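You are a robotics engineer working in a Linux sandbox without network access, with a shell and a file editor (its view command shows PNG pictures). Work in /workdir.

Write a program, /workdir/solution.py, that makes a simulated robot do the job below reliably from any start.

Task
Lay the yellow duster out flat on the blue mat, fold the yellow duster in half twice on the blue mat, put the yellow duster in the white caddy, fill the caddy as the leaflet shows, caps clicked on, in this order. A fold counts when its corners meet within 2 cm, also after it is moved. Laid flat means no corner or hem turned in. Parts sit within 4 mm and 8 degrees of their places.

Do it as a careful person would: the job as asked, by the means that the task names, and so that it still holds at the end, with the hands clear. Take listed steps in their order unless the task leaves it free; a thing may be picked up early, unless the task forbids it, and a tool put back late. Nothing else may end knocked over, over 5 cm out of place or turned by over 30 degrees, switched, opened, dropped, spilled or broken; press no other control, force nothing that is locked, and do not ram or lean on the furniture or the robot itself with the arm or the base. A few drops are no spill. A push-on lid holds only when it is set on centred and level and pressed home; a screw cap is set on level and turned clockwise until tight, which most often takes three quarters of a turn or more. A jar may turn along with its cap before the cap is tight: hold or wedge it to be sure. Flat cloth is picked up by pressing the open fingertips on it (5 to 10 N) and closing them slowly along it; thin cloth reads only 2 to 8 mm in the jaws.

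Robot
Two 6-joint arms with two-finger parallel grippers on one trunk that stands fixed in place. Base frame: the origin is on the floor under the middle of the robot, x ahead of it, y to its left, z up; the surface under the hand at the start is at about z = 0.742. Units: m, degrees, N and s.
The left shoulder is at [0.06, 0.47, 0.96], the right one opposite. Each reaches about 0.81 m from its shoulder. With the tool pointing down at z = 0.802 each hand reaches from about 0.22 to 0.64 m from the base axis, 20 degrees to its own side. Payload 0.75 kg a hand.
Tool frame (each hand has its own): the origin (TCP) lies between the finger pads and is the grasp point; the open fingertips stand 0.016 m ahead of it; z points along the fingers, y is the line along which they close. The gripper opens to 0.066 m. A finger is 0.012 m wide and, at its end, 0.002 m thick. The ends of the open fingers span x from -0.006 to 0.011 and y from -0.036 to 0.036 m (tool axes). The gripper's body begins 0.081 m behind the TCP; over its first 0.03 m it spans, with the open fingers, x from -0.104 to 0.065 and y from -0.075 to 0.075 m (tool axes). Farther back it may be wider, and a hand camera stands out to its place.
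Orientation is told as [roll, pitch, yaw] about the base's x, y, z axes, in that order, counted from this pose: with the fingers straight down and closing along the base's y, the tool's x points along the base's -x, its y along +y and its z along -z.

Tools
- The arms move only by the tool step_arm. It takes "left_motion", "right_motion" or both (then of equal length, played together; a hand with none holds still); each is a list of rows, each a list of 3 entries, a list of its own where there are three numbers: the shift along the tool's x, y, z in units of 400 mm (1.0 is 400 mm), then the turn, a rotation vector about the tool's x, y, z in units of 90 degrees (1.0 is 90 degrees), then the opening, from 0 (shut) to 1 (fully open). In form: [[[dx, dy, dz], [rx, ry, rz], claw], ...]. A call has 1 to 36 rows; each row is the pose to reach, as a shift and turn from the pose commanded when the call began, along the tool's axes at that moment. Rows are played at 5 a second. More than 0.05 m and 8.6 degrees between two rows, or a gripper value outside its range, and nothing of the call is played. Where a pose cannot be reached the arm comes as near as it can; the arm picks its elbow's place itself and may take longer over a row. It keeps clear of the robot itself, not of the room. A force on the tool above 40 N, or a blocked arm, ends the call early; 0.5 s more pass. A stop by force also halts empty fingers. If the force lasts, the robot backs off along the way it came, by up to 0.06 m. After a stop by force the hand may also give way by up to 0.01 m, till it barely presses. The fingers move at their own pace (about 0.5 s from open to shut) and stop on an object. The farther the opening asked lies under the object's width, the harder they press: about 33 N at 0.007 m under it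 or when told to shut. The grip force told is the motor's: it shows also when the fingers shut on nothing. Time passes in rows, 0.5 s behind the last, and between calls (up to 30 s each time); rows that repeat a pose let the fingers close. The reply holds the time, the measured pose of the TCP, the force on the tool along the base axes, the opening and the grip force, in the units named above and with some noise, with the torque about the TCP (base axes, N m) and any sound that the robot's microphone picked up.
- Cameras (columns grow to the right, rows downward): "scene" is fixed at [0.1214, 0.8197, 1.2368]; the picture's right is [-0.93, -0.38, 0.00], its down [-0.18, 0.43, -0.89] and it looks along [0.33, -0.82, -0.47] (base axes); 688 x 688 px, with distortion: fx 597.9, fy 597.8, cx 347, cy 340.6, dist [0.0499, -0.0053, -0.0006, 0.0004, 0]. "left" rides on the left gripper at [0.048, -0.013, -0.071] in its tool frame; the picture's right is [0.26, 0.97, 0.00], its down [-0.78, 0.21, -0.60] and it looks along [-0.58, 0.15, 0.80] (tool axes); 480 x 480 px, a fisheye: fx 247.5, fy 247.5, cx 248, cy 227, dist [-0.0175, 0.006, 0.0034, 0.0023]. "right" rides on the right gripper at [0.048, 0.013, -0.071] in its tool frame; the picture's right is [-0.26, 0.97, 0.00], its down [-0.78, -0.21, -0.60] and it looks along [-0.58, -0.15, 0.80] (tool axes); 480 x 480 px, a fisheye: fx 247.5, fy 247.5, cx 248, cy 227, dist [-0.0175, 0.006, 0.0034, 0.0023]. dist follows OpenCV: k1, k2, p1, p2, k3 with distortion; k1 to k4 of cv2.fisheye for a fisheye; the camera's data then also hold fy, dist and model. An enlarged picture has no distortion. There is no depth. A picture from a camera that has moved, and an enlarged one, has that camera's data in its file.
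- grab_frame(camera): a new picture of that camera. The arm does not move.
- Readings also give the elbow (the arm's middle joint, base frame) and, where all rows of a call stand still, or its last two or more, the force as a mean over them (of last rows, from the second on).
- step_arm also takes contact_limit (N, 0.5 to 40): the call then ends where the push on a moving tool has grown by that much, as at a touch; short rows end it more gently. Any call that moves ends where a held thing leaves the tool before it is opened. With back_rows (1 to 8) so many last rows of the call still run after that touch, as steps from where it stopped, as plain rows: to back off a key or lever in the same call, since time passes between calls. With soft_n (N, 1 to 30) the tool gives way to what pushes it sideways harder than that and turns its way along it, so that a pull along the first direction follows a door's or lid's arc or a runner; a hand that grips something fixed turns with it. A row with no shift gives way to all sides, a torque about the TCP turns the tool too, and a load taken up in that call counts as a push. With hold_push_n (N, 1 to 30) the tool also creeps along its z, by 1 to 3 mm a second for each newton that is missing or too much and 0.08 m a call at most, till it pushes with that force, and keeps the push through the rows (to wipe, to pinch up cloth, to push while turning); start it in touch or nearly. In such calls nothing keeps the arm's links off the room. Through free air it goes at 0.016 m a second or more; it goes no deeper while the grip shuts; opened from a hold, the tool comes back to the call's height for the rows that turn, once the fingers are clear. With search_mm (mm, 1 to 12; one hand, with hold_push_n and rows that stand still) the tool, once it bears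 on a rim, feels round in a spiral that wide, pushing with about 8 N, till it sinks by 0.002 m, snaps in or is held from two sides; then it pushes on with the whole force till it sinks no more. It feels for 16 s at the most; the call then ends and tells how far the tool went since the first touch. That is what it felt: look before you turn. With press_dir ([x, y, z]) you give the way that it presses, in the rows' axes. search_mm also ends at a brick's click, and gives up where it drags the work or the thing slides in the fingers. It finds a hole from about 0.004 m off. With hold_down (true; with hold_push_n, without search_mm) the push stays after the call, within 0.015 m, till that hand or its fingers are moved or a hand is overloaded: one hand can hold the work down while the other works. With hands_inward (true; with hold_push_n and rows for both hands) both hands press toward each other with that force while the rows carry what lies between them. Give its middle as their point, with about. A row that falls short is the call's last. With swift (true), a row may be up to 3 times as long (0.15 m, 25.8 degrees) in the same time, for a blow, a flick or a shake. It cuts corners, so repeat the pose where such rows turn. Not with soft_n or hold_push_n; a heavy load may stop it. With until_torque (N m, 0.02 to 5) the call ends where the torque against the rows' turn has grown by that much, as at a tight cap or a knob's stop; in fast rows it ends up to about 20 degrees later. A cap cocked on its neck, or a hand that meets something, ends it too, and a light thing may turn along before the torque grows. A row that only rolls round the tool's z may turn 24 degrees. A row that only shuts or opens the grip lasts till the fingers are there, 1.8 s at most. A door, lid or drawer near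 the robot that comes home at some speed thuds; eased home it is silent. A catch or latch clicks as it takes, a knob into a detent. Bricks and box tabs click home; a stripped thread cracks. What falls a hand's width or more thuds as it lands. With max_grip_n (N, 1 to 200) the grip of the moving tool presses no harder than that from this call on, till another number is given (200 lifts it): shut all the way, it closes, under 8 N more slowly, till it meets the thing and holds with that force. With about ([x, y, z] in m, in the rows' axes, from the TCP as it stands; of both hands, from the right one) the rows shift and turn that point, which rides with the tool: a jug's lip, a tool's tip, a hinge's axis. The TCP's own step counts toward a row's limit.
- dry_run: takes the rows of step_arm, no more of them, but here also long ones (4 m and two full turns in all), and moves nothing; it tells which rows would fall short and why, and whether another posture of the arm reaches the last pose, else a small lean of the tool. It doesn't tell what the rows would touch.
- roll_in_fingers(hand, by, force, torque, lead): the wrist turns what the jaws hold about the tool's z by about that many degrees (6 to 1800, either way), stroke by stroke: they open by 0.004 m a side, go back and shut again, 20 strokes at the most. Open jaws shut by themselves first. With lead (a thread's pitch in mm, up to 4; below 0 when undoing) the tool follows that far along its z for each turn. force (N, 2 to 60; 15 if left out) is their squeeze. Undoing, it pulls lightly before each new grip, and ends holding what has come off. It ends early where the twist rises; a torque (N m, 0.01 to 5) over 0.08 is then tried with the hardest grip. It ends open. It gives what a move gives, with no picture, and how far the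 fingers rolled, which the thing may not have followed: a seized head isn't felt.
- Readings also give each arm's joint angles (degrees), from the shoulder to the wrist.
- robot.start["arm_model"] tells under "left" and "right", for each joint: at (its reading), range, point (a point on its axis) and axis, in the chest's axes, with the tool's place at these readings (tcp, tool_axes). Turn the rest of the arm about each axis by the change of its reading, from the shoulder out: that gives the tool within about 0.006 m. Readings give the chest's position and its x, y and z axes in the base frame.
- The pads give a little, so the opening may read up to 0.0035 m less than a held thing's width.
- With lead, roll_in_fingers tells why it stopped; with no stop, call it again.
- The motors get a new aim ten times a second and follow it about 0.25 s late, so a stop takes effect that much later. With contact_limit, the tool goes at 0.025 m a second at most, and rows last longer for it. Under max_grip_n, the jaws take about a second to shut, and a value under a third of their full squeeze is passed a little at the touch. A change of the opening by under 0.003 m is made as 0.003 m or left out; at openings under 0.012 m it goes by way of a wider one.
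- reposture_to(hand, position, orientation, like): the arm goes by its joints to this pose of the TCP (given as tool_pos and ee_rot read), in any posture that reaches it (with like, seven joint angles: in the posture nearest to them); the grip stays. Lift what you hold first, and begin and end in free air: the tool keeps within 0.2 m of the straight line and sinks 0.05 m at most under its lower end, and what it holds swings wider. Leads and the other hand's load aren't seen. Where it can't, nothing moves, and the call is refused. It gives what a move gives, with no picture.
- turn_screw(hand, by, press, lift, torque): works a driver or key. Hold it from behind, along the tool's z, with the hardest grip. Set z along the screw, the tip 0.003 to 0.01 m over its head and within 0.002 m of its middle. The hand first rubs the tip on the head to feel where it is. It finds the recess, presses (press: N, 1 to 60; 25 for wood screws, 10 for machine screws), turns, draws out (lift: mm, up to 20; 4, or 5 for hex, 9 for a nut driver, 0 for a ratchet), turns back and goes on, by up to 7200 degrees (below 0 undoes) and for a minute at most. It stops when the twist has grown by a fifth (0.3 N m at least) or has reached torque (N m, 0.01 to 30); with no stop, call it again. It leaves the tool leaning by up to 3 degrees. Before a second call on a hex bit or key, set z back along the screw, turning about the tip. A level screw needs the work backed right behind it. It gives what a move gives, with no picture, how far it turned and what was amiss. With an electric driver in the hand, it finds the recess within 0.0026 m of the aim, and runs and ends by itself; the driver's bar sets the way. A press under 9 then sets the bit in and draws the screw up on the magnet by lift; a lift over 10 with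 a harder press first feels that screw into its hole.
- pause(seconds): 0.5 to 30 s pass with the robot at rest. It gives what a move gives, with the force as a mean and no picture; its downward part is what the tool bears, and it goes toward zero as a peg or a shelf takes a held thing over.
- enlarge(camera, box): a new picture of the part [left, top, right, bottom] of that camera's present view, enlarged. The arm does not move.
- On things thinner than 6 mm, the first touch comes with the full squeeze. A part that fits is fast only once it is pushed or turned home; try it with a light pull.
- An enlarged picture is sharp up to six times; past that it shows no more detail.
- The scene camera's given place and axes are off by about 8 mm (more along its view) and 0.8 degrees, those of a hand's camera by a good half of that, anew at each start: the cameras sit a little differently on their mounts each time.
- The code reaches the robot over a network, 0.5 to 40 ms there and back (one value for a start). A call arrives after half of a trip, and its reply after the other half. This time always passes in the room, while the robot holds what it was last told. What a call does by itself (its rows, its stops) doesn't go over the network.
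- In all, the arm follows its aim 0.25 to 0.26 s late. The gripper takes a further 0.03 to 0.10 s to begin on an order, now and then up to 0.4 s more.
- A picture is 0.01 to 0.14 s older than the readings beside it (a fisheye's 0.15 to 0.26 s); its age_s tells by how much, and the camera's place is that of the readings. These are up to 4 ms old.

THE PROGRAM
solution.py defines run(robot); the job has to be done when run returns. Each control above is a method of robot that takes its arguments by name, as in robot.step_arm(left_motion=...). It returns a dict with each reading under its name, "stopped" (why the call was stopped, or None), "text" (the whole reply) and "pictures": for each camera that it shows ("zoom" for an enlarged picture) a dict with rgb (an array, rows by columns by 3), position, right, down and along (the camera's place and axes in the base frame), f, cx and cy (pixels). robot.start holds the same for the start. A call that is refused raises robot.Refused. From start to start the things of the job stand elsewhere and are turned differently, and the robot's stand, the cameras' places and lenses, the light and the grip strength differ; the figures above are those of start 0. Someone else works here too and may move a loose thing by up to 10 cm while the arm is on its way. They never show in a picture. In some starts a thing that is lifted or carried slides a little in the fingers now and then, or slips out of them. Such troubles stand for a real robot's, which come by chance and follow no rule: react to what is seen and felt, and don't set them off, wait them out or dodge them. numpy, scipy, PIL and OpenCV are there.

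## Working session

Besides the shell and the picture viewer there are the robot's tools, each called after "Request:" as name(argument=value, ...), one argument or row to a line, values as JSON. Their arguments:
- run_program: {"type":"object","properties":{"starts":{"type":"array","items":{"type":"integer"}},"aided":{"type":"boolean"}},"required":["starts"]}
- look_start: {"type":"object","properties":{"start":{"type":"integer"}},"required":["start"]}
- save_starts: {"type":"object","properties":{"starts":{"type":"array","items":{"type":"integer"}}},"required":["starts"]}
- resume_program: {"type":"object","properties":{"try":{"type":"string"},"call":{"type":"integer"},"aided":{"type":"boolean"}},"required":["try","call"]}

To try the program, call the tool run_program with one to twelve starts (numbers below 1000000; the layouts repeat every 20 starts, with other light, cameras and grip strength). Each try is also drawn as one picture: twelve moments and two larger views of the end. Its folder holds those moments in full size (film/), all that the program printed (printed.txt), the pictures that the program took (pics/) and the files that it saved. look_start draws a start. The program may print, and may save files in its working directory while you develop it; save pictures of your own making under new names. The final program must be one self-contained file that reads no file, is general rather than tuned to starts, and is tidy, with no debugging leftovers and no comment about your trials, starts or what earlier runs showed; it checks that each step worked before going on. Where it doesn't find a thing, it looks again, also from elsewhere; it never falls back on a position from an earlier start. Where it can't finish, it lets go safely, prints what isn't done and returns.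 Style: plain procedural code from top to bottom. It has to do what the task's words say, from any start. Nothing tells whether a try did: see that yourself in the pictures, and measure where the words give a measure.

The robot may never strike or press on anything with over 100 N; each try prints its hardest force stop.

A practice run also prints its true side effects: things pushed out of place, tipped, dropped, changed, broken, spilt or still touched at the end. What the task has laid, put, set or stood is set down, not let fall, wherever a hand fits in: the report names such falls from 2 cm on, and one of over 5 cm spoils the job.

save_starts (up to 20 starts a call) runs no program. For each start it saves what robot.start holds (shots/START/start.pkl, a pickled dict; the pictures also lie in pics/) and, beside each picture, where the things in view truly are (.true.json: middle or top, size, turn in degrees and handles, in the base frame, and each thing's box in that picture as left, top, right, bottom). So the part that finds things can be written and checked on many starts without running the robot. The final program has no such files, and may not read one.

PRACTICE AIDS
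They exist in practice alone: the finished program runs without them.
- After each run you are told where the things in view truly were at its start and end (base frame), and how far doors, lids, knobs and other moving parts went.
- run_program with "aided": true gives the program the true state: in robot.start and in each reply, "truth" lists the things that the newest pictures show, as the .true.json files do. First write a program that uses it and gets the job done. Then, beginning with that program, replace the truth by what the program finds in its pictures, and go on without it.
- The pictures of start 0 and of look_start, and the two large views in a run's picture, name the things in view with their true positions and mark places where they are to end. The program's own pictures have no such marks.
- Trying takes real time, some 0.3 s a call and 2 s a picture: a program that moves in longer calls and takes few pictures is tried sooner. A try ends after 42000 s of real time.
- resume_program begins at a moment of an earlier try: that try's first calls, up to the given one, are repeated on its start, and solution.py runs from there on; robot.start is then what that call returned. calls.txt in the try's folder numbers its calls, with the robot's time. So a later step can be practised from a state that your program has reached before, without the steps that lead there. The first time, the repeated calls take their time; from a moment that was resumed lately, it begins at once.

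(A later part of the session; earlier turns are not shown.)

View /workdir/v/a.png

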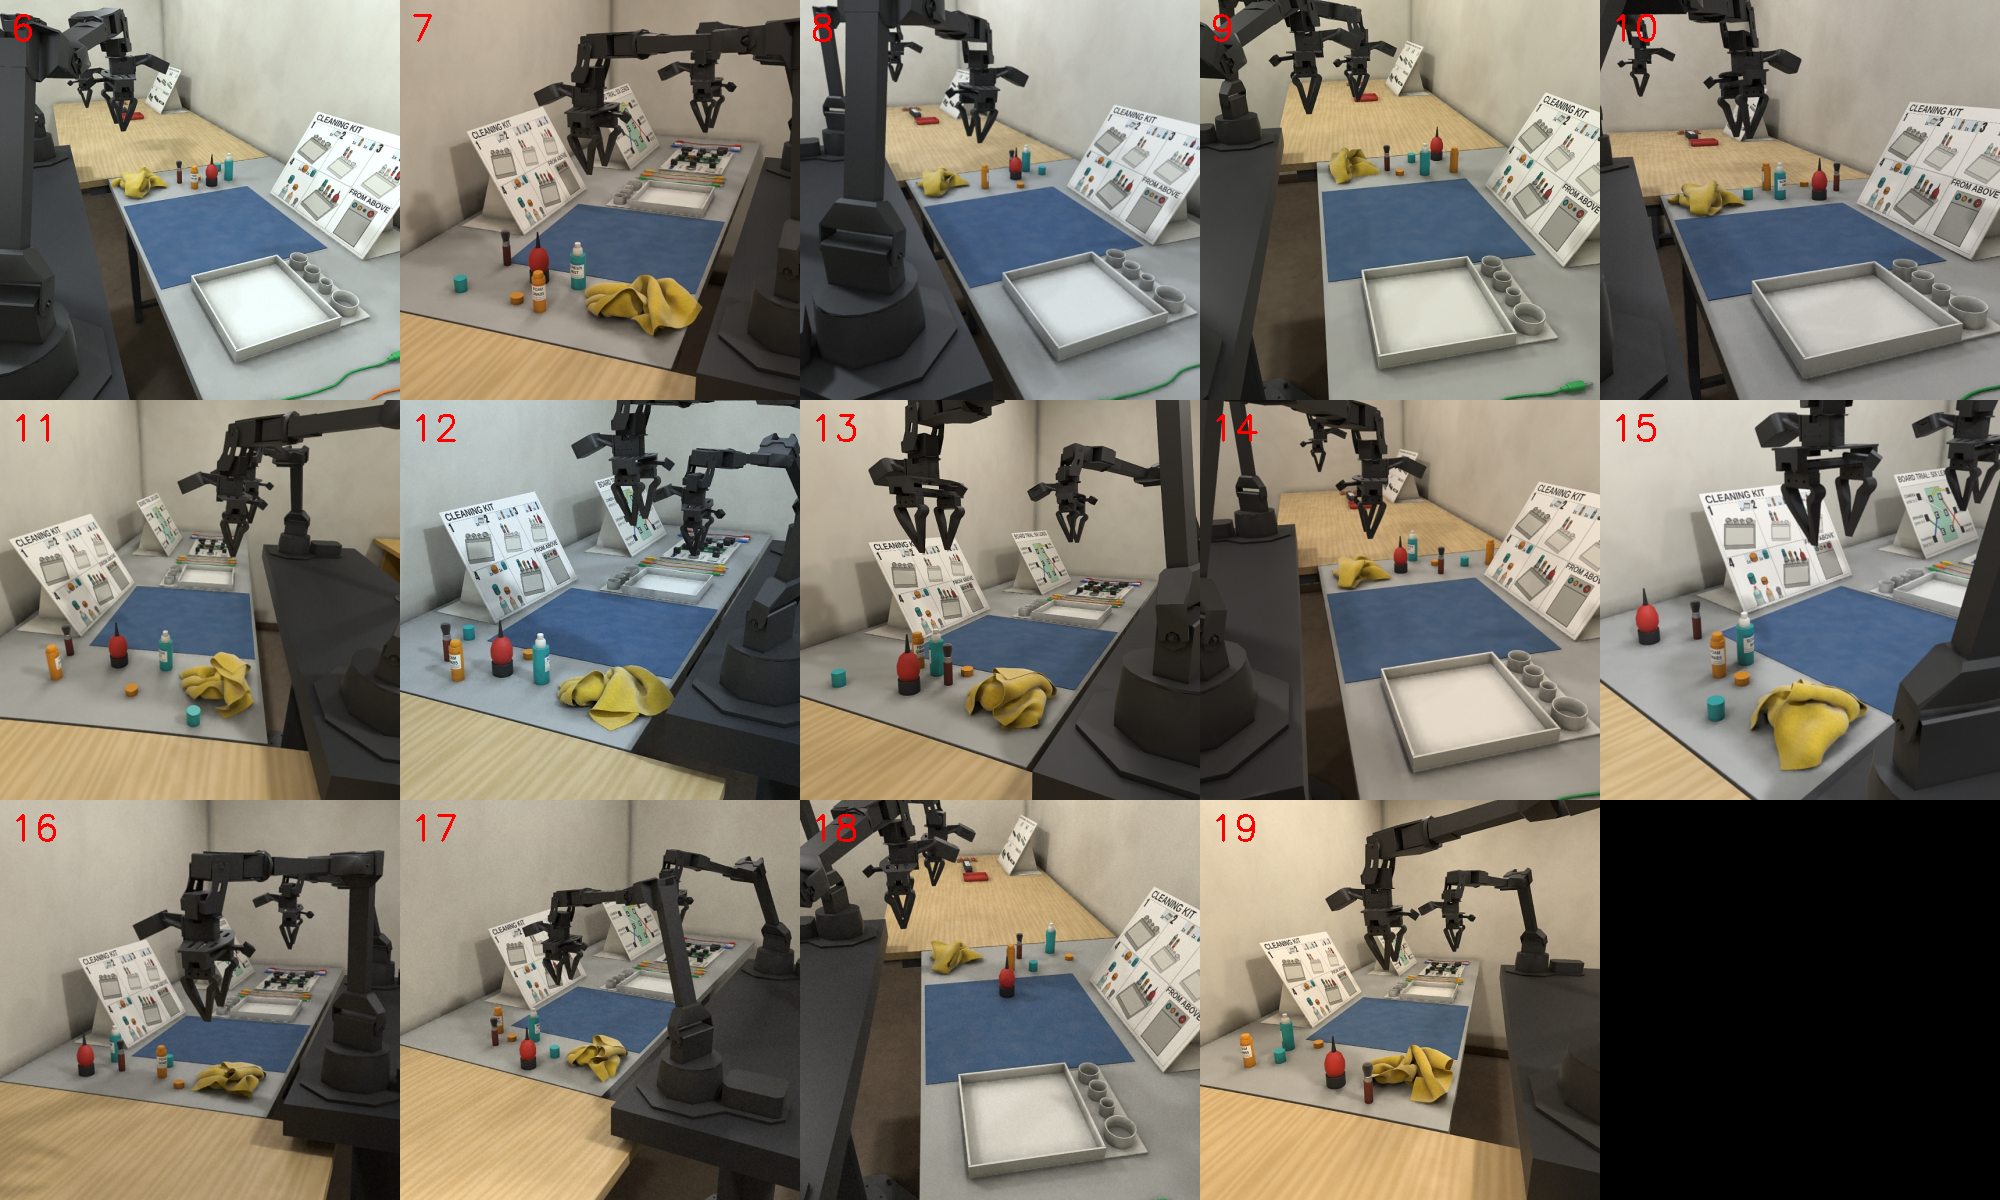

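```bash
cd /workdir; cat > solution.py <<'EOF'
import numpy as np, time, pickle, os, sys
def run(robot):
    print(os.getcwd(), sys.version)
    print([a for a in dir(robot) if not a.startswith('__')])
    print(robot.start.keys())
    print(robot.start.get('truth'))
    for box in ([50,130,290,370],[90,180,180,270],[140,160,240,260],[120,255,220,355],[200,215,290,305],[60,330,240,510],[310,230,400,320],[220,420,430,630]):
        t=time.time()
        r=robot.enlarge(camera='scene',box=box)
        print(r.keys(), r['text'], time.time()-t)
        print({k:(v.shape if k=='rgb' else v) for k,v in r['pictures']['zoom'].items()})
    t=time.time()
    r=robot.step_arm(left_motion=[[[0,0,0.1*i/4],[0,0,0],1] for i in range(1,5)])
    print(r.keys(), r['text'], time.time()-t, r['pictures'].keys())
    print(r.get('truth'))
    r=robot.grab_frame(camera='left')
    print(r.keys(), r['text'], time.time()-t, r['pictures'].keys())
    r=robot.enlarge(camera='left',box=[180,150,330,300])
    print({k:(v.shape if k=='rgb' else v) for k,v in r['pictures']['zoom'].items()})
    r=robot.dry_run(left_motion=[[[-1,-1,0.5],[0,0,0],1]])
    print(r)
    r=robot.pause(seconds=1)
    print(r)
EOF
```

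```text
(no output)
```

Request:
run_program(
  starts=[0],
  aided=true,
)

```text
start 0: the program ran to its end; ended at 3 s after 13 calls; force stops 0; side effects: none; picture: runs/002_start0/film.png
truly, at the start (base frame, m): yellow duster middle [0.327, 0.369, 0.758], its own corners [[0.385, 0.414, 0.741], [0.435, 0.328, 0.741], [0.224, 0.361, 0.745], [0.305, 0.459, 0.746]], 26% lying open; blue mat top [0.466, 0.01, 0.742], turned -90.0 degrees; white caddy top [0.419, -0.325, 0.745], turned -90.0 degrees; screen mist bottle middle [0.575, 0.375, 0.79], turned 123.0 degrees; swab tube middle [0.727, 0.25, 0.781], turned -96.0 degrees; lens brush middle [0.638, 0.394, 0.783], turned -24.0 degrees; air blower middle [0.509, 0.355, 0.797], turned -179.0 degrees; bottle cap middle [0.666, 0.273, 0.755], turned -170.0 degrees; tube cap middle [0.523, 0.292, 0.747], turned -34.0 degrees; white caddy middle [0.456, -0.325, 0.755], turned -90.0 degrees
truly, at the end (base frame, m): yellow duster middle [0.327, 0.369, 0.758], its own corners [[0.385, 0.414, 0.741], [0.435, 0.328, 0.741], [0.224, 0.361, 0.745], [0.305, 0.459, 0.746]], 26% lying open; blue mat top [0.466, 0.01, 0.742], turned -90.0 degrees; white caddy top [0.419, -0.325, 0.745], turned -90.0 degrees; screen mist bottle middle [0.575, 0.375, 0.79], turned 123.0 degrees; swab tube middle [0.727, 0.25, 0.781], turned -96.0 degrees; lens brush middle [0.638, 0.394, 0.783], turned -24.0 degrees; air blower middle [0.509, 0.355, 0.797], turned -179.0 degrees; bottle cap middle [0.666, 0.273, 0.755], turned -170.0 degrees; tube cap middle [0.523, 0.292, 0.747], turned -34.0 degrees; white caddy middle [0.456, -0.325, 0.755], turned -90.0 degrees
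0, 48.0, 0.1, 97.1, 55.6]\nright_elbow: [0.1848, -0.2839, 1.1681]\nchest position: [0.0001, -0.0001, 0.9601]\nchest axes: [[1.0, 0.0, 0.0], [0.0, 1.0, 0.0], [0.0, 0.0, 1.0]]', 't': 3.2, 'left_tool_pos': [0.3335, 0.253, 1.0357], 'left_ee_rot': [0.6, 0.7, -0.1], 'left_force': [1.6, -3.3, 2.1], 'left_mean force': [1.79, -1.32, 2.04], 'left_ft_torque': [0.03, 0.04, -0.02], 'left_grip_width': 0.066, 'left_grip_force': 0.1, 'left_joint angles': [38.5, -1.2, 0.0, 96.1, 0.0, 86.0, 38.3], 'left_elbow': [0.1021, 0.4371, 1.2611], 'right_tool_pos': [0.3497, -0.0395, 0.9999], 'right_ee_rot': [-0.9, 0.6, 0.4], 'right_force': [2.2, 4.8, 2.5], 'right_mean force': [3.04, 4.4, 2.08], 'right_ft_torque': [-0.04, 0.03, 0.02], 'right_grip_width': 0.066, 'right_grip_force': 0.1, 'right_joint angles': [56.1, 35.9, 0.0, 48.0, 0.1, 97.1, 55.6], 'right_elbow': [0.1848, -0.2839, 1.1681], 'chest position': [0.0001, -0.0001, 0.9601], 'chest axes': [[1.0, 0.0, 0.0], [0.0, 1.0, 0.0], [0.0, 0.0, 1.0]], 'truth': [{'name': 'yellow duster', 'centre': [0.327, 0.369, 0.758], 'corners': [[0.435, 0.328, 0.741], [0.406, 0.43, 0.759], [0.258, 0.451, 0.763], [0.257, 0.298, 0.748]], 'top_z': 0.805, 'own_corners': [[0.385, 0.414, 0.741], [0.435, 0.328, 0.741], [0.224, 0.361, 0.745], [0.305, 0.459, 0.746]], 'lies_open': 0.26}, {'name': 'blue mat', 'top': [0.466, 0.01, 0.742], 'size': [0.426, 0.436], 'yaw': -90.0}, {'name': 'white caddy', 'top': [0.419, -0.325, 0.745], 'size': [0.204, 0.204], 'yaw': -90.0}, {'name': 'screen mist bottle', 'centre': [0.575, 0.375, 0.79], 'size': [0.032, 0.032, 0.101], 'yaw': 123.0, 'tilt': 0, 'foot_top_z': [0.74, 0.841]}, {'name': 'swab tube', 'centre': [0.727, 0.25, 0.781], 'size': [0.026, 0.026, 0.082], 'yaw': -96.0, 'tilt': 0, 'foot_top_z': [0.74, 0.822]}, {'name': 'lens brush', 'centre':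 [0.638, 0.394, 0.783], 'size': [0.022, 0.022, 0.086], 'yaw': -24.0, 'tilt': 0, 'foot_top_z': [0.74, 0.826]}, {'name': 'air blower', 'centre': [0.509, 0.355, 0.797], 'size': [0.044, 0.044, 0.115], 'yaw': -179.0, 'tilt': 0, 'foot_top_z': [0.74, 0.855]}, {'name': 'bottle cap', 'centre': [0.666, 0.273, 0.755], 'size': [0.027, 0.027, 0.03], 'yaw': -170.0, 'tilt': 0, 'foot_top_z': [0.74, 0.769]}, {'name': 'tube cap', 'centre': [0.523, 0.292, 0.747], 'size': [0.027, 0.027, 0.015], 'yaw': -34.0, 'tilt': 0, 'foot_top_z': [0.74, 0.755]}, {'name': 'white caddy', 'centre': [0.456, -0.325, 0.755], 'size': [0.216, 0.29, 0.03], 'yaw': -90.0, 'tilt': 0, 'foot_top_z': [0.74, 0.77]}], 'pictures': {}}
```

```bash
cd /workdir; ls -la runs/* runs/002_start0/*; cat runs/002_start0/calls.txt; cut -c1-700 runs/002_start0/printed.txt | head -120
```

```text
-rw-r--r-- 1 agent agent    214 Jan  1  1970 runs/002_start0/calls.txt
-rw-r--r-- 1 agent agent 650497 Jan  1  1970 runs/002_start0/film.png
-rw-r--r-- 1 agent agent  13371 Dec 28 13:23 runs/002_start0/printed.txt
-rw-r--r-- 1 agent agent   1145 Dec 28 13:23 runs/002_start0/solution.py

runs/002_start0:
total 676
drwxr-xr-x 4 agent agent   4096 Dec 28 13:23 .
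drwxr-xr-x 3 agent agent   4096 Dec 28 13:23 ..
-rw-r--r-- 1 agent agent    214 Jan  1  1970 calls.txt
drwxr-xr-x 2 agent agent   4096 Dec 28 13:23 film
-rw-r--r-- 1 agent agent 650497 Jan  1  1970 film.png
drwxr-xr-x 2 agent agent   4096 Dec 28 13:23 pics
-rw-r--r-- 1 agent agent  13371 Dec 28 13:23 printed.txt
-rw-r--r-- 1 agent agent   1145 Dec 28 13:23 solution.py

runs/002_start0/film:
total 2264
drwxr-xr-x 2 agent agent   4096 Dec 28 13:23 .
drwxr-xr-x 4 agent agent   4096 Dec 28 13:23 ..
-rw-r--r-- 1 agent agent 188533 Jan  1  1970 00_0s.png
-rw-r--r-- 1 agent agent 188533 Jan  1  1970 01_0s.png
-rw-r--r-- 1 agent agent 188533 Jan  1  1970 02_0s.png
-rw-r--r-- 1 agent agent 188533 Jan  1  1970 03_0s.png
-rw-r--r-- 1 agent agent 188533 Jan  1  1970 04_0s.png
-rw-r--r-- 1 agent agent 188533 Jan  1  1970 05_0s.png
-rw-r--r-- 1 agent agent 188701 Jan  1  1970 06_3s.png
-rw-r--r-- 1 agent agent 188701 Jan  1  1970 07_3s.png
-rw-r--r-- 1 agent agent 188701 Jan  1  1970 08_3s.png
-rw-r--r-- 1 agent agent 188701 Jan  1  1970 09_3s.png
-rw-r--r-- 1 agent agent 188701 Jan  1  1970 10_3s.png
-rw-r--r-- 1 agent agent 188701 Jan  1  1970 11_3s.png

runs/002_start0/pics:
total 7568
drwxr-xr-x 2 agent agent   4096 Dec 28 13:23 .
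drwxr-xr-x 4 agent agent   4096 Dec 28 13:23 ..
-rw-r--r-- 1 agent agent    272 Jan  1  1970 000_left.json
-rw-r--r-- 1 agent agent 312076 Jan  1  1970 000_left.png
-rw-r--r-- 1 agent agent    276 Jan  1  1970 000_right.json
-rw-r--r-- 1 agent agent 350721 Jan  1  1970 000_right.png
-rw-r--r-- 1 agent agent    277 Jan  1  1970 000_scene.json
-rw-r--r-- 1 agent agent 710917 Jan  1  1970 000_scene.png
-rw-r--r-- 1 agent agent    199 Jan  1  1970 001_zoom.json
-rw-r--r-- 1 agent agent 745370 Jan  1  1970 001_zoom.png
-rw-r--r-- 1 agent agent    201 Jan  1  1970 002_zoom.json
-rw-r--r-- 1 agent agent 738470 Jan  1  1970 002_zoom.png
-rw-r--r-- 1 agent agent    201 Jan  1  1970 003_zoom.json
-rw-r--r-- 1 agent agent 757905 Jan  1  1970 003_zoom.png
-rw-r--r-- 1 agent agent    200 Jan  1  1970 004_zoom.json
-rw-r--r-- 1 agent agent 722202 Jan  1  1970 004_zoom.png
-rw-r--r-- 1 agent agent    200 Jan  1  1970 005_zoom.json
-rw-r--r-- 1 agent agent 736473 Jan  1  1970 005_zoom.png
-rw-r--r-- 1 agent agent    199 Jan  1  1970 006_zoom.json
-rw-r--r-- 1 agent agent 667200 Jan  1  1970 006_zoom.png
-rw-r--r-- 1 agent agent    199 Jan  1  1970 007_zoom.json
-rw-r--r-- 1 agent agent 652397 Jan  1  1970 007_zoom.png
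-rw-r--r-- 1 agent agent    200 Jan  1  1970 008_zoom.json
-rw-r--r-- 1 agent agent 671638 Jan  1  1970 008_zoom.png
-rw-r--r-- 1 agent agent    267 Jan  1  1970 010_left.json
-rw-r--r-- 1 agent agent 309896 Jan  1  1970 010_left.png
-rw-r--r-- 1 agent agent    193 Jan  1  1970 011_zoom.json
-rw-r--r-- 1 agent agent 288168 Jan  1  1970 011_zoom.png
1 0.1 s enlarge
2 0.1 s enlarge
3 0.1 s enlarge
4 0.1 s enlarge
5 0.2 s enlarge
6 0.2 s enlarge
7 0.2 s enlarge
8 0.2 s enlarge
9 1.6 s step_arm
10 1.6 s grab_frame
11 1.6 s enlarge
12 1.6 s dry_run
13 3.2 s pause
/workdir/runs/002_start0 3.13.15 (main, Aug  5 2026, 12:25:43) [GCC 15.3.0]
['Refused', '_answer', '_n', 'start']
dict_keys(['stopped', 'text', 't', 'left_tool_pos', 'left_ee_rot', 'left_force', 'left_ft_torque', 'left_grip_width', 'left_grip_force', 'left_joint angles', 'left_elbow', 'right_tool_pos', 'right_ee_rot', 'right_force', 'right_ft_torque', 'right_grip_width', 'right_grip_force', 'right_joint angles', 'right_elbow', 'chest position', 'chest axes', 'truth', 'pictures', 'arm_model'])
[{'name': 'yellow duster', 'centre': [0.327, 0.369, 0.758], 'corners': [[0.435, 0.328, 0.741], [0.406, 0.43, 0.759], [0.258, 0.451, 0.763], [0.257, 0.298, 0.748]], 'top_z': 0.805, 'own_corners': [[0.385, 0.414, 0.741], [0.435, 0.328, 0.741], [0.224, 0.361, 0.745], [0.305, 0.459, 0.746]], 'lies_open': 0.26}, {'name': 'blue mat', 'top': [0.466, 0.01, 0.742], 'size': [0.426, 0.436], 'yaw': -90.0}, {'name': 'white caddy', 'top': [0.419, -0.325, 0.745], 'size': [0.204, 0.204], 'yaw': -90.0}, {'name': 'screen mist bottle', 'centre': [0.575, 0.375, 0.79], 'size': [0.032, 0.032, 0.101], 'yaw': 123.0, 'tilt': 0, 'foot_top_z': [0.74, 0.841]}, {'name': 'swab tube', 'centre': [0.727, 0.25, 0.781], 'size
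dict_keys(['stopped', 'text', '2.88 times; it has an f, cx and cy of its own', 'truth', 'pictures']) 2.88 times; it has an f, cx and cy of its own 1.2839136123657227
{'position': array([0.1214, 0.8197, 1.2368]), 'right': array([-0.9264, -0.3765,  0.    ]), 'down': array([-0.1753,  0.4313, -0.885 ]), 'along': array([ 0.3332, -0.8199, -0.4656]), 'f': 1723.9, 'cx': 849.0, 'cy': 603.0, 'age_s': 0.088, 'rgb': (688, 688, 3)}
dict_keys(['stopped', 'text', '7.68 times; it has an f, cx and cy of its own', 'truth', 'pictures']) 7.68 times; it has an f, cx and cy of its own 0.9479970932006836
{'position': array([0.1214, 0.8197, 1.2368]), 'right': array([-0.9264, -0.3765,  0.    ]), 'down': array([-0.1753,  0.4313, -0.885 ]), 'along': array([ 0.3332, -0.8199, -0.4656]), 'f': 4592.9, 'cx': 1958.9, 'cy': 1224.6, 'age_s': 0.118, 'rgb': (688, 688, 3)}
dict_keys(['stopped', 'text', '6.92 times; it has an f, cx and cy of its own', 'truth', 'pictures']) 6.92 times; it has an f, cx and cy of its own 0.9736044406890869
{'position': array([0.1214, 0.8197, 1.2368]), 'right': array([-0.9264, -0.3765,  0.    ]), 'down': array([-0.1753,  0.4313, -0.885 ]), 'along': array([ 0.3332, -0.8199, -0.4656]), 'f': 4139.5, 'cx': 1424.2, 'cy': 1242.3, 'age_s': 0.081, 'rgb': (688, 688, 3)}
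dict_keys(['stopped', 'text', '6.90 times; it has an f, cx and cy of its own', 'truth', 'pictures']) 6.90 times; it has an f, cx and cy of its own 0.9329833984375
{'position': array([0.1214, 0.8197, 1.2368]), 'right': array([-0.9264, -0.3765,  0.    ]), 'down': array([-0.1753,  0.4313, -0.885 ]), 'along': array([ 0.3332, -0.8199, -0.4656]), 'f': 4126.2, 'cx': 1559.2, 'cy': 588.8, 'age_s': 0.111, 'rgb': (688, 688, 3)}
dict_keys(['stopped', 'text', '7.66 times; it has an f, cx and cy of its own', 'truth', 'pictures']) 7.66 times; it has an f, cx and cy of its own 0.9116971492767334
{'position': array([0.1214, 0.8197, 1.2368]), 'right': array([-0.9264, -0.3765,  0.    ]), 'down': array([-0.1753,  0.4313, -0.885 ]), 'along': array([ 0.3332, -0.8199, -0.4656]), 'f': 4580.7, 'cx': 1123.2, 'cy': 959.8, 'age_s': 0.074, 'rgb': (688, 688, 3)}
dict_keys(['stopped', 'text', '3.84 times; it has an f, cx and cy of its own', 'truth', 'pictures']) 3.84 times; it has an f, cx and cy of its own 1.0021095275878906
{'position': array([0.1214, 0.8197, 1.2368]), 'right': array([-0.9264, -0.3765,  0.    ]), 'down': array([-0.1753,  0.4313, -0.885 ]), 'along': array([ 0.3332, -0.8199, -0.4656]), 'f': 2295.4, 'cx': 1093.5, 'cy': 40.6, 'age_s': 0.094, 'rgb': (688, 688, 3)}
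dict_keys(['stopped', 'text', '7.65 times; it has an f, cx and cy of its own', 'truth', 'pictures']) 7.65 times; it has an f, cx and cy of its own 1.1727564334869385
{'position': array([0.1214, 0.8197, 1.2368]), 'right': array([-0.9264, -0.3765,  0.    ]), 'down': array([-0.1753,  0.4313, -0.885 ]), 'along': array([ 0.3332, -0.8199, -0.4656]), 'f': 4572.6, 'cx': 282.9, 'cy': 844.7, 'age_s': 0.124, 'rgb': (688, 688, 3)}
dict_keys(['stopped', 'text', '3.28 times; it has an f, cx and cy of its own', 'truth', 'pictures']) 3.28 times; it has an f, cx and cy of its own 0.9472079277038574
{'position': array([0.1214, 0.8197, 1.2368]), 'right': array([-0.9264, -0.3765,  0.    ]), 'down': array([-0.1753,  0.4313, -0.885 ]), 'along': array([ 0.3332, -0.8199, -0.4656]), 'f': 1963.4, 'cx': 415.8, 'cy': -256.5, 'age_s': 0.078, 'rgb': (688, 688, 3)}
dict_keys(['stopped', 'text', 't', 'left_tool_pos', 'left_ee_rot', 'left_force', 'left_ft_torque', 'left_grip_width', 'left_grip_force', 'left_joint angles', 'left_elbow', 'right_tool_pos', 'right_ee_rot', 'right_force', 'right_ft_torque', 'right_grip_width', 'right_grip_force', 'right_joint angles', 'right_elbow', "left joints allow a turn about the tool's z of", 'chest position', 'chest axes', 'truth', 'pictures']) t: 1.6
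left_tool_pos: [0.3336, 0.253, 1.0362]
left_ee_rot: [0.6, 0.6, -0.1]
left_force: [1.6, -1.5, 2.2]
left_ft_torque: [0.08, 0.07, -0.05]
left_grip_width: 0.066
left_grip_force: 0.0
left_joint angles: [38.5, -1.2, 0.0, 96.0, 0.0, 86.1, 38.3]
left_elbow: [0.1021, 0.4371, 1.2611]
right_tool_pos: [0.3498, -0.0394, 1.0]
right_ee_rot: [-0.9, 0.6, 0.4]
right_force: [3.0, 3.9, 1.3]
right_ft_torque: [-0.05, 0.04, 0.0]
right_grip_width: 0.066
right_grip_force: 0.2
right_joint angles: [56.1, 35.9, 0.0, 48.0, 0.1, 97.1, 55.6]
right_elbow: [0.1848, -0.2839, 1.1681]
left joints allow a turn about the tool's z of: [210.0, -130.0]
chest position: [0.0001, -0.0001, 0.9601]
chest axes: [[1.0, 0.0, 0.0], [0.0, 1.0, 0.0], [0.0, 0.0, 1.0]] 2.487705707550049 dict_keys([])
[{'name': 'yellow duster', 'centre': [0.327, 0.369, 0.758], 'corners': [[0.435, 0.328, 0.741], [0.406, 0.43, 0.759], [0.258, 0.451, 0.763], [0.257, 0.298, 0.748]], 'top_z': 0.805, 'own_corners': [[0.385, 0.414, 0.741], [0.435, 0.328, 0.741], [0.224, 0.361, 0.745], [0.305, 0.459, 0.746]], 'lies_open': 0.26}, {'name': 'blue mat', 'top': [0.466, 0.01, 0.742], 'size': [0.426, 0.436], 'yaw': -90.0}, {'name': 'white caddy', 'top': [0.419, -0.325, 0.745], 'size': [0.204, 0.204], 'yaw': -90.0}, {'name': 'screen mist bottle', 'centre': [0.575, 0.375, 0.79], 'size': [0.032, 0.032, 0.101], 'yaw': 123.0, 'tilt': 0, 'foot_top_z': [0.74, 0.841]}, {'name': 'swab tube', 'centre': [0.727, 0.25, 0.781], 'size
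dict_keys(['stopped', 'text', 'taken', 'truth', 'pictures']) taken 3.6351451873779297 dict_keys(['left'])
{'position': array([0.2858, 0.24  , 1.1069]), 'right': array([-0.2546,  0.967 ,  0.0115]), 'down': array([0.7827, 0.199 , 0.5898]), 'along': array([ 0.568 ,  0.1591, -0.8075]), 'f': 735.1, 'cx': 215.8, 'cy': 246.8, 'age_s': 0.188, 'rgb': (480, 480, 3)}
{'stopped': None, 'text': 'left hand would fall short: row 1 (row 1: the arm is stretched; short by 0.36 m and 0.0 degrees; no clear posture reaches the last pose from here)', 'left hand would fall short': 'row 1 (row 1: the arm is stretched; short by 0.36 m and 0.0 degrees; no clear posture reaches the last pose from here)', 'truth': [{'name': 'yellow duster', 'centre': [0.327, 0.369, 0.758], 'corners': [[0.435, 0.328, 0.741], [0.406, 0.43, 0.759], [0.258, 0.451, 0.763], [0.257, 0.298, 0.748]], 'top_z': 0.805, 'own_corners': [[0.385, 0.414, 0.741], [0.435, 0.328, 0.741], [0.224, 0.361, 0.745], [0.305, 0.459, 0.746]], 'lies_open': 0.26}, {'name': 'blue mat', 'top': [0.466, 0.01, 0.742], 'siz
{'stopped': None, 'text': 't: 3.2\nleft_tool_pos: [0.3335, 0.253, 1.0357]\nleft_ee_rot: [0.6, 0.7, -0.1]\nleft_force: [1.6, -3.3, 2.1]\nleft_mean force: [1.79, -1.32, 2.04]\nleft_ft_torque: [0.03, 0.04, -0.02]\nleft_grip_width: 0.066\nleft_grip_force: 0.1\nleft_joint angles: [38.5, -1.2, 0.0, 96.1, 0.0, 86.0, 38.3]\nleft_elbow: [0.1021, 0.4371, 1.2611]\nright_tool_pos: [0.3497, -0.0395, 0.9999]\nright_ee_rot: [-0.9, 0.6, 0.4]\nright_force: [2.2, 4.8, 2.5]\nright_mean force: [3.04, 4.4, 2.08]\nright_ft_torque: [-0.04, 0.03, 0.02]\nright_grip_width: 0.066\nright_grip_force: 0.1\nright_joint angles: [56.1, 35.9, 0.0, 48.0, 0.1, 97.1, 55.6]\nright_elbow: [0.1848, -0.2839, 1.1681]\nchest position
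```

```bash
cd /workdir; cat > mont.py <<'EOF'
import sys, cv2, numpy as np, os
# usage: mont.py out cols size files...
out, cols, size = sys.argv[1], int(sys.argv[2]), int(sys.argv[3])
ims=[]
for f in sys.argv[4:]:
    im=cv2.imread(f)
    if im is None: continue
    h,w=im.shape[:2]; s=size/max(h,w)
    im=cv2.resize(im,(round(w*s),round(h*s)),interpolation=cv2.INTER_AREA if s<1 else cv2.INTER_CUBIC)
    c=np.zeros((size,size,3),np.uint8); c[:im.shape[0],:im.shape[1]]=im
    lab=os.path.basename(f)[:-4]
    cv2.putText(c,lab,(3,14),0,0.5,(0,0,0),3); cv2.putText(c,lab,(3,14),0,0.5,(255,255,255),1)
    ims.append(c)
while len(ims)%cols: ims.append(ims[0]*0)
cv2.imwrite(out,np.vstack([np.hstack(ims[i:i+cols]) for i in range(0,len(ims),cols)]))
EOF
python3 mont.py v/a.png 3 600 runs/002_start0/pics/00[1-8]_zoom.png runs/002_start0/pics/011_zoom.png
```

```text
(no output)
```

View /workdir/v/a.png

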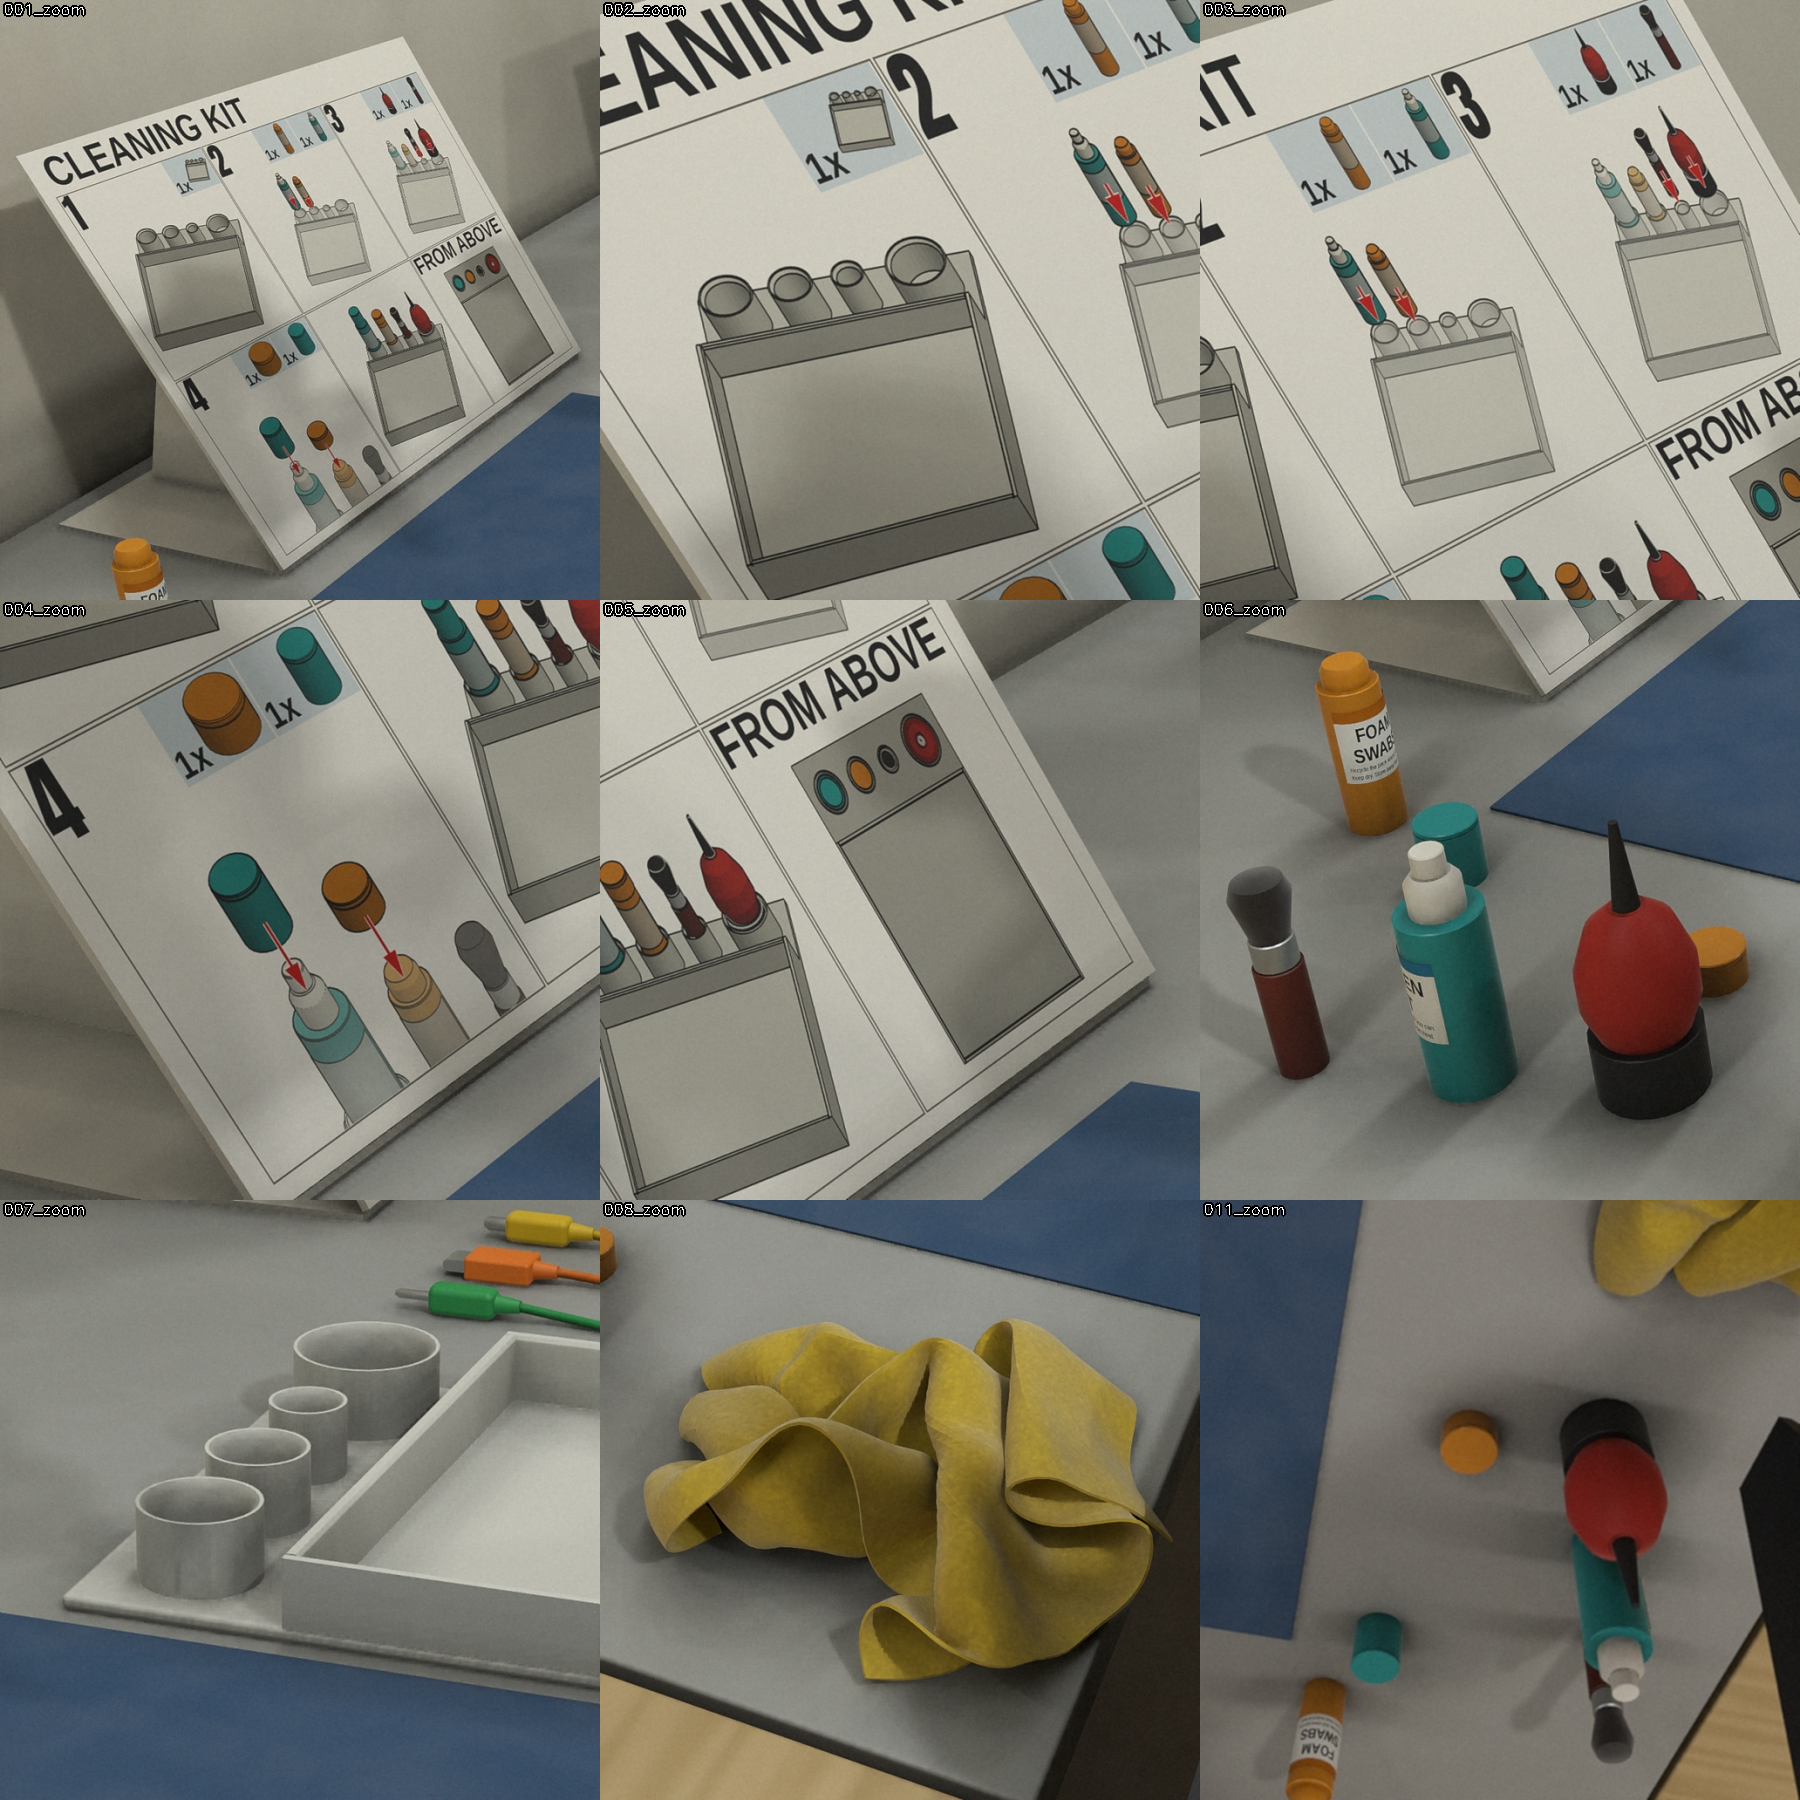

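View /workdir/runs/002_start0/film.png

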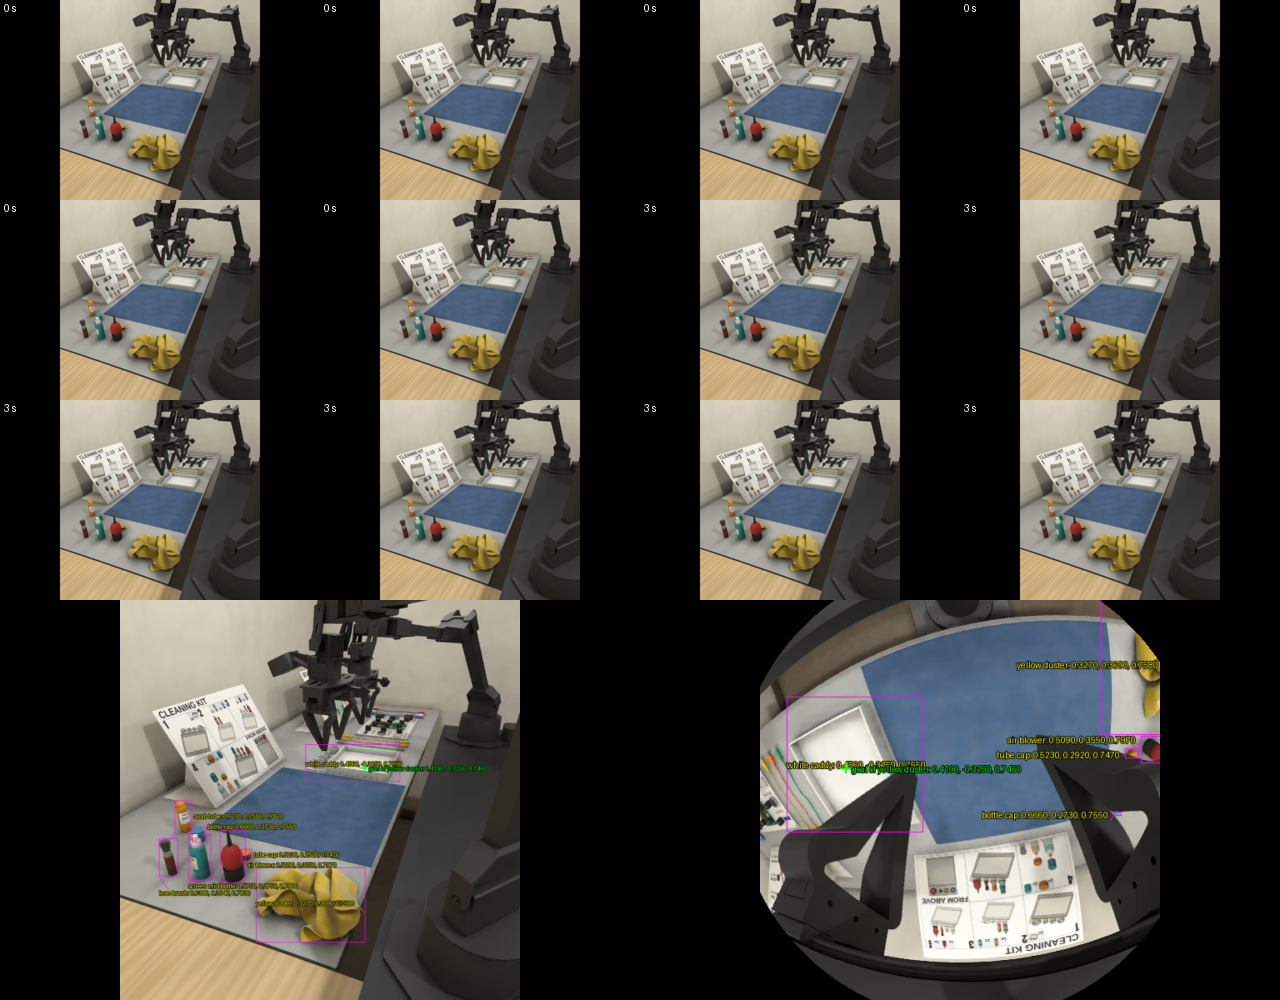

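```bash
cd /workdir; which gcc cc g++ clang tcc; mkdir -p dev
cat > dev/lib0.py <<'EOF'
import numpy as np, time, pickle, os, cv2
from scipy.spatial.transform import Rotation as Rot
np.set_printoptions(precision=4, suppress=True, linewidth=160)
DOWN = np.diag([-1.0, 1.0, -1.0])
HANDS = ('left', 'right')
SH = {'left': np.array([0.06, 0.47, 0.96]), 'right': np.array([0.06, -0.47, 0.96])}
S = {}
def rv(v): return Rot.from_rotvec(v).as_matrix()
def logr(R): return Rot.from_matrix(R).as_rotvec()
def rpy(a): return Rot.from_euler('xyz', a, degrees=True).as_matrix() @ DOWN
def to_rpy(R): return Rot.from_matrix(R @ DOWN.T).as_euler('xyz', degrees=True)
def Rz(d): return rv([0, 0, np.radians(d)])
def Ry(d): return rv([0, np.radians(d), 0])
def bearing(h, p): return np.degrees(np.arctan2(p[1]-SH[h][1], p[0]-SH[h][0]))
def ori(heading, tilt, roll=0): return Rz(heading) @ Ry(-tilt) @ Rz(roll) @ DOWN
def meas(h):
    r = S['last']; return np.array(r[h+'_tool_pos']), rpy(r[h+'_ee_rot'])
def init(robot):
    S.update(robot=robot, last=robot.start, log=[], cmd={}, grip={})
    for h in HANDS:
        S['cmd'][h] = meas(h); S['grip'][h] = 1.0 if robot.start[h+'_grip_width'] > 0.06 else 0.0
def record(kind, r, **kw):
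    e = {k: v for k, v in r.items() if k != 'text'}
    e.update(kind=kind, cmd={h: S['cmd'][h] for h in HANDS}, wall=time.time(), **kw)
    if kind == 'pic': e['reading'] = {k: v for k, v in S['last'].items() if k not in ('text', 'pictures', 'truth')}
    S['log'].append(e)
def dump(): pickle.dump(S['log'], open('log.pkl', 'wb'))
def play(paths, **kw):
    n = max(len(p) for p in paths.values())
    for a in range(0, n, 36):
        args = {}; ends = {}
        for h, p in paths.items():
            p = p + [p[-1]] * (n - len(p))
            p0, R0 = S['cmd'][h]
            args[h+'_motion'] = [[(R0.T @ (q - p0) / 0.4).tolist(), (logr(R0.T @ R) / (np.pi/2)).tolist(), float(g)] for q, R, g in p[a:a+36]]
            ends[h] = p[a:a+36][-1]
        r = S['robot'].step_arm(**args, **kw)
        S['last'] = r
        for h, e in ends.items():
            S['cmd'][h] = (e[0], e[1]); S['grip'][h] = e[2]
            if r['stopped']: S['cmd'][h] = meas(h)
        record('move', r)
        if r['stopped']:
            print('STOPPED', r['stopped']); break
    return r
def move(step=0.045, turn=8, hold=0, opts={}, **t):
    """t[hand] = list of waypoints (p,R[,g])"""
    t = {h: (w if isinstance(w, list) else [w]) for h, w in t.items()}
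    cur = {h: (*S['cmd'][h], S['grip'][h]) for h in t}
    paths = {h: [] for h in t}
    for k in range(max(len(w) for w in t.values())):
        nxt = {}; n = 1
        for h, w in t.items():
            e = w[min(k, len(w)-1)]
            nxt[h] = (np.array(cur[h][0] if e[0] is None else e[0], float), cur[h][1] if e[1] is None else e[1], e[2] if len(e) > 2 else cur[h][2])
            n = max(n, np.linalg.norm(nxt[h][0]-cur[h][0])/step, np.degrees(np.linalg.norm(logr(cur[h][1].T @ nxt[h][1])))/turn)
        n = int(np.ceil(n - 1e-6))
        for h in t:
            a, b = cur[h], nxt[h]; w = logr(a[1].T @ b[1])
            paths[h] += [(a[0]+(b[0]-a[0])*i/n, a[1] @ rv(w*i/n), a[2]+(b[2]-a[2])*i/n) for i in range(1, n+1)]
        cur = nxt
    for h in t: paths[h] += [paths[h][-1]]*hold
    return play(paths, **opts)
def pic(cam, box=None, **kw):
    r = S['robot'].grab_frame(camera=cam) if box is None else S['robot'].enlarge(camera=cam, box=box)
    record('pic', r, cam=cam, **kw)
    return r['pictures'][cam if box is None else 'zoom']
def truth(name, r=None):
    for e in ([r] if r else S['log'][::-1] + [S['robot'].start]):
        for t in e.get('truth') or []:
            if t['name'] == name: return t
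def repost(h, p, R):
    r = S['robot'].reposture_to(hand=h, position=list(map(float, p)), orientation=to_rpy(R).tolist())
    S['last'] = r; S['cmd'][h] = (np.array(p, float), R); record('move', r)
    return r
EOF
cat > solution.py <<'EOF'
import sys; sys.path.insert(0,'/workdir/dev')
from lib0 import *
def run(robot):
    init(robot); t0=time.time()
    mat=np.array(truth('blue mat')['top']); print(mat)
    home={'left':np.array([0.33,0.35,1.0]),'right':np.array([0.33,-0.35,1.0])}
    for h in ('right','left'):
        r=repost(h,home[h],ori(bearing(h,home[h]),0)); print(h,r['t'],r['stopped'],meas(h)[0]-home[h],time.time()-t0)
    pic('scene')
    rng=np.random.default_rng(int(mat[0]*1000+mat[1]*1000))
    for h,sg in (('left',1),('right',-1)):
        for k in range(16):
            while True:
                p=np.array([rng.uniform(0.25,mat[0]+0.03),mat[1]+sg*rng.uniform(-0.05,0.25),rng.uniform(0.92,1.10)])
                tilt=rng.uniform(-25,25); roll=rng.uniform(-50,50)+(0 if k%4 else sg*60)
                R=ori(bearing(h,p)+rng.uniform(-15,15),tilt,roll)
                w=p-0.2*R[:,2]
                look=R@np.array([-0.58,0.15*sg,0.8]); c=p+R@np.array([0.048,0,-0.071])
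                to=(mat-c)/np.linalg.norm(mat-c)
                if 0.25<np.linalg.norm(w-SH[h])<0.57 and look@to>0.8: break
            r=move(**{h:(p,R,float(k%2))},hold=1)
            m=meas(h)
            print(h,k,r['t'],p,'dp',(m[0]-p)*1000,'dR',np.degrees(logr(m[1]@R.T)),r[h+'_force'],round(time.time()-t0,1))
            pic(h)
        move(**{h:(home[h],ori(bearing(h,home[h]),0),1)})
    dump()
EOF
```

```text
which: no gcc in (/usr/local/sbin:/usr/local/bin:/usr/sbin:/usr/bin:/sbin:/bin)
which: no cc in (/usr/local/sbin:/usr/local/bin:/usr/sbin:/usr/bin:/sbin:/bin)
which: no g++ in (/usr/local/sbin:/usr/local/bin:/usr/sbin:/usr/bin:/sbin:/bin)
which: no clang in (/usr/local/sbin:/usr/local/bin:/usr/sbin:/usr/bin:/sbin:/bin)
which: no tcc in (/usr/local/sbin:/usr/local/bin:/usr/sbin:/usr/bin:/sbin:/bin)
```

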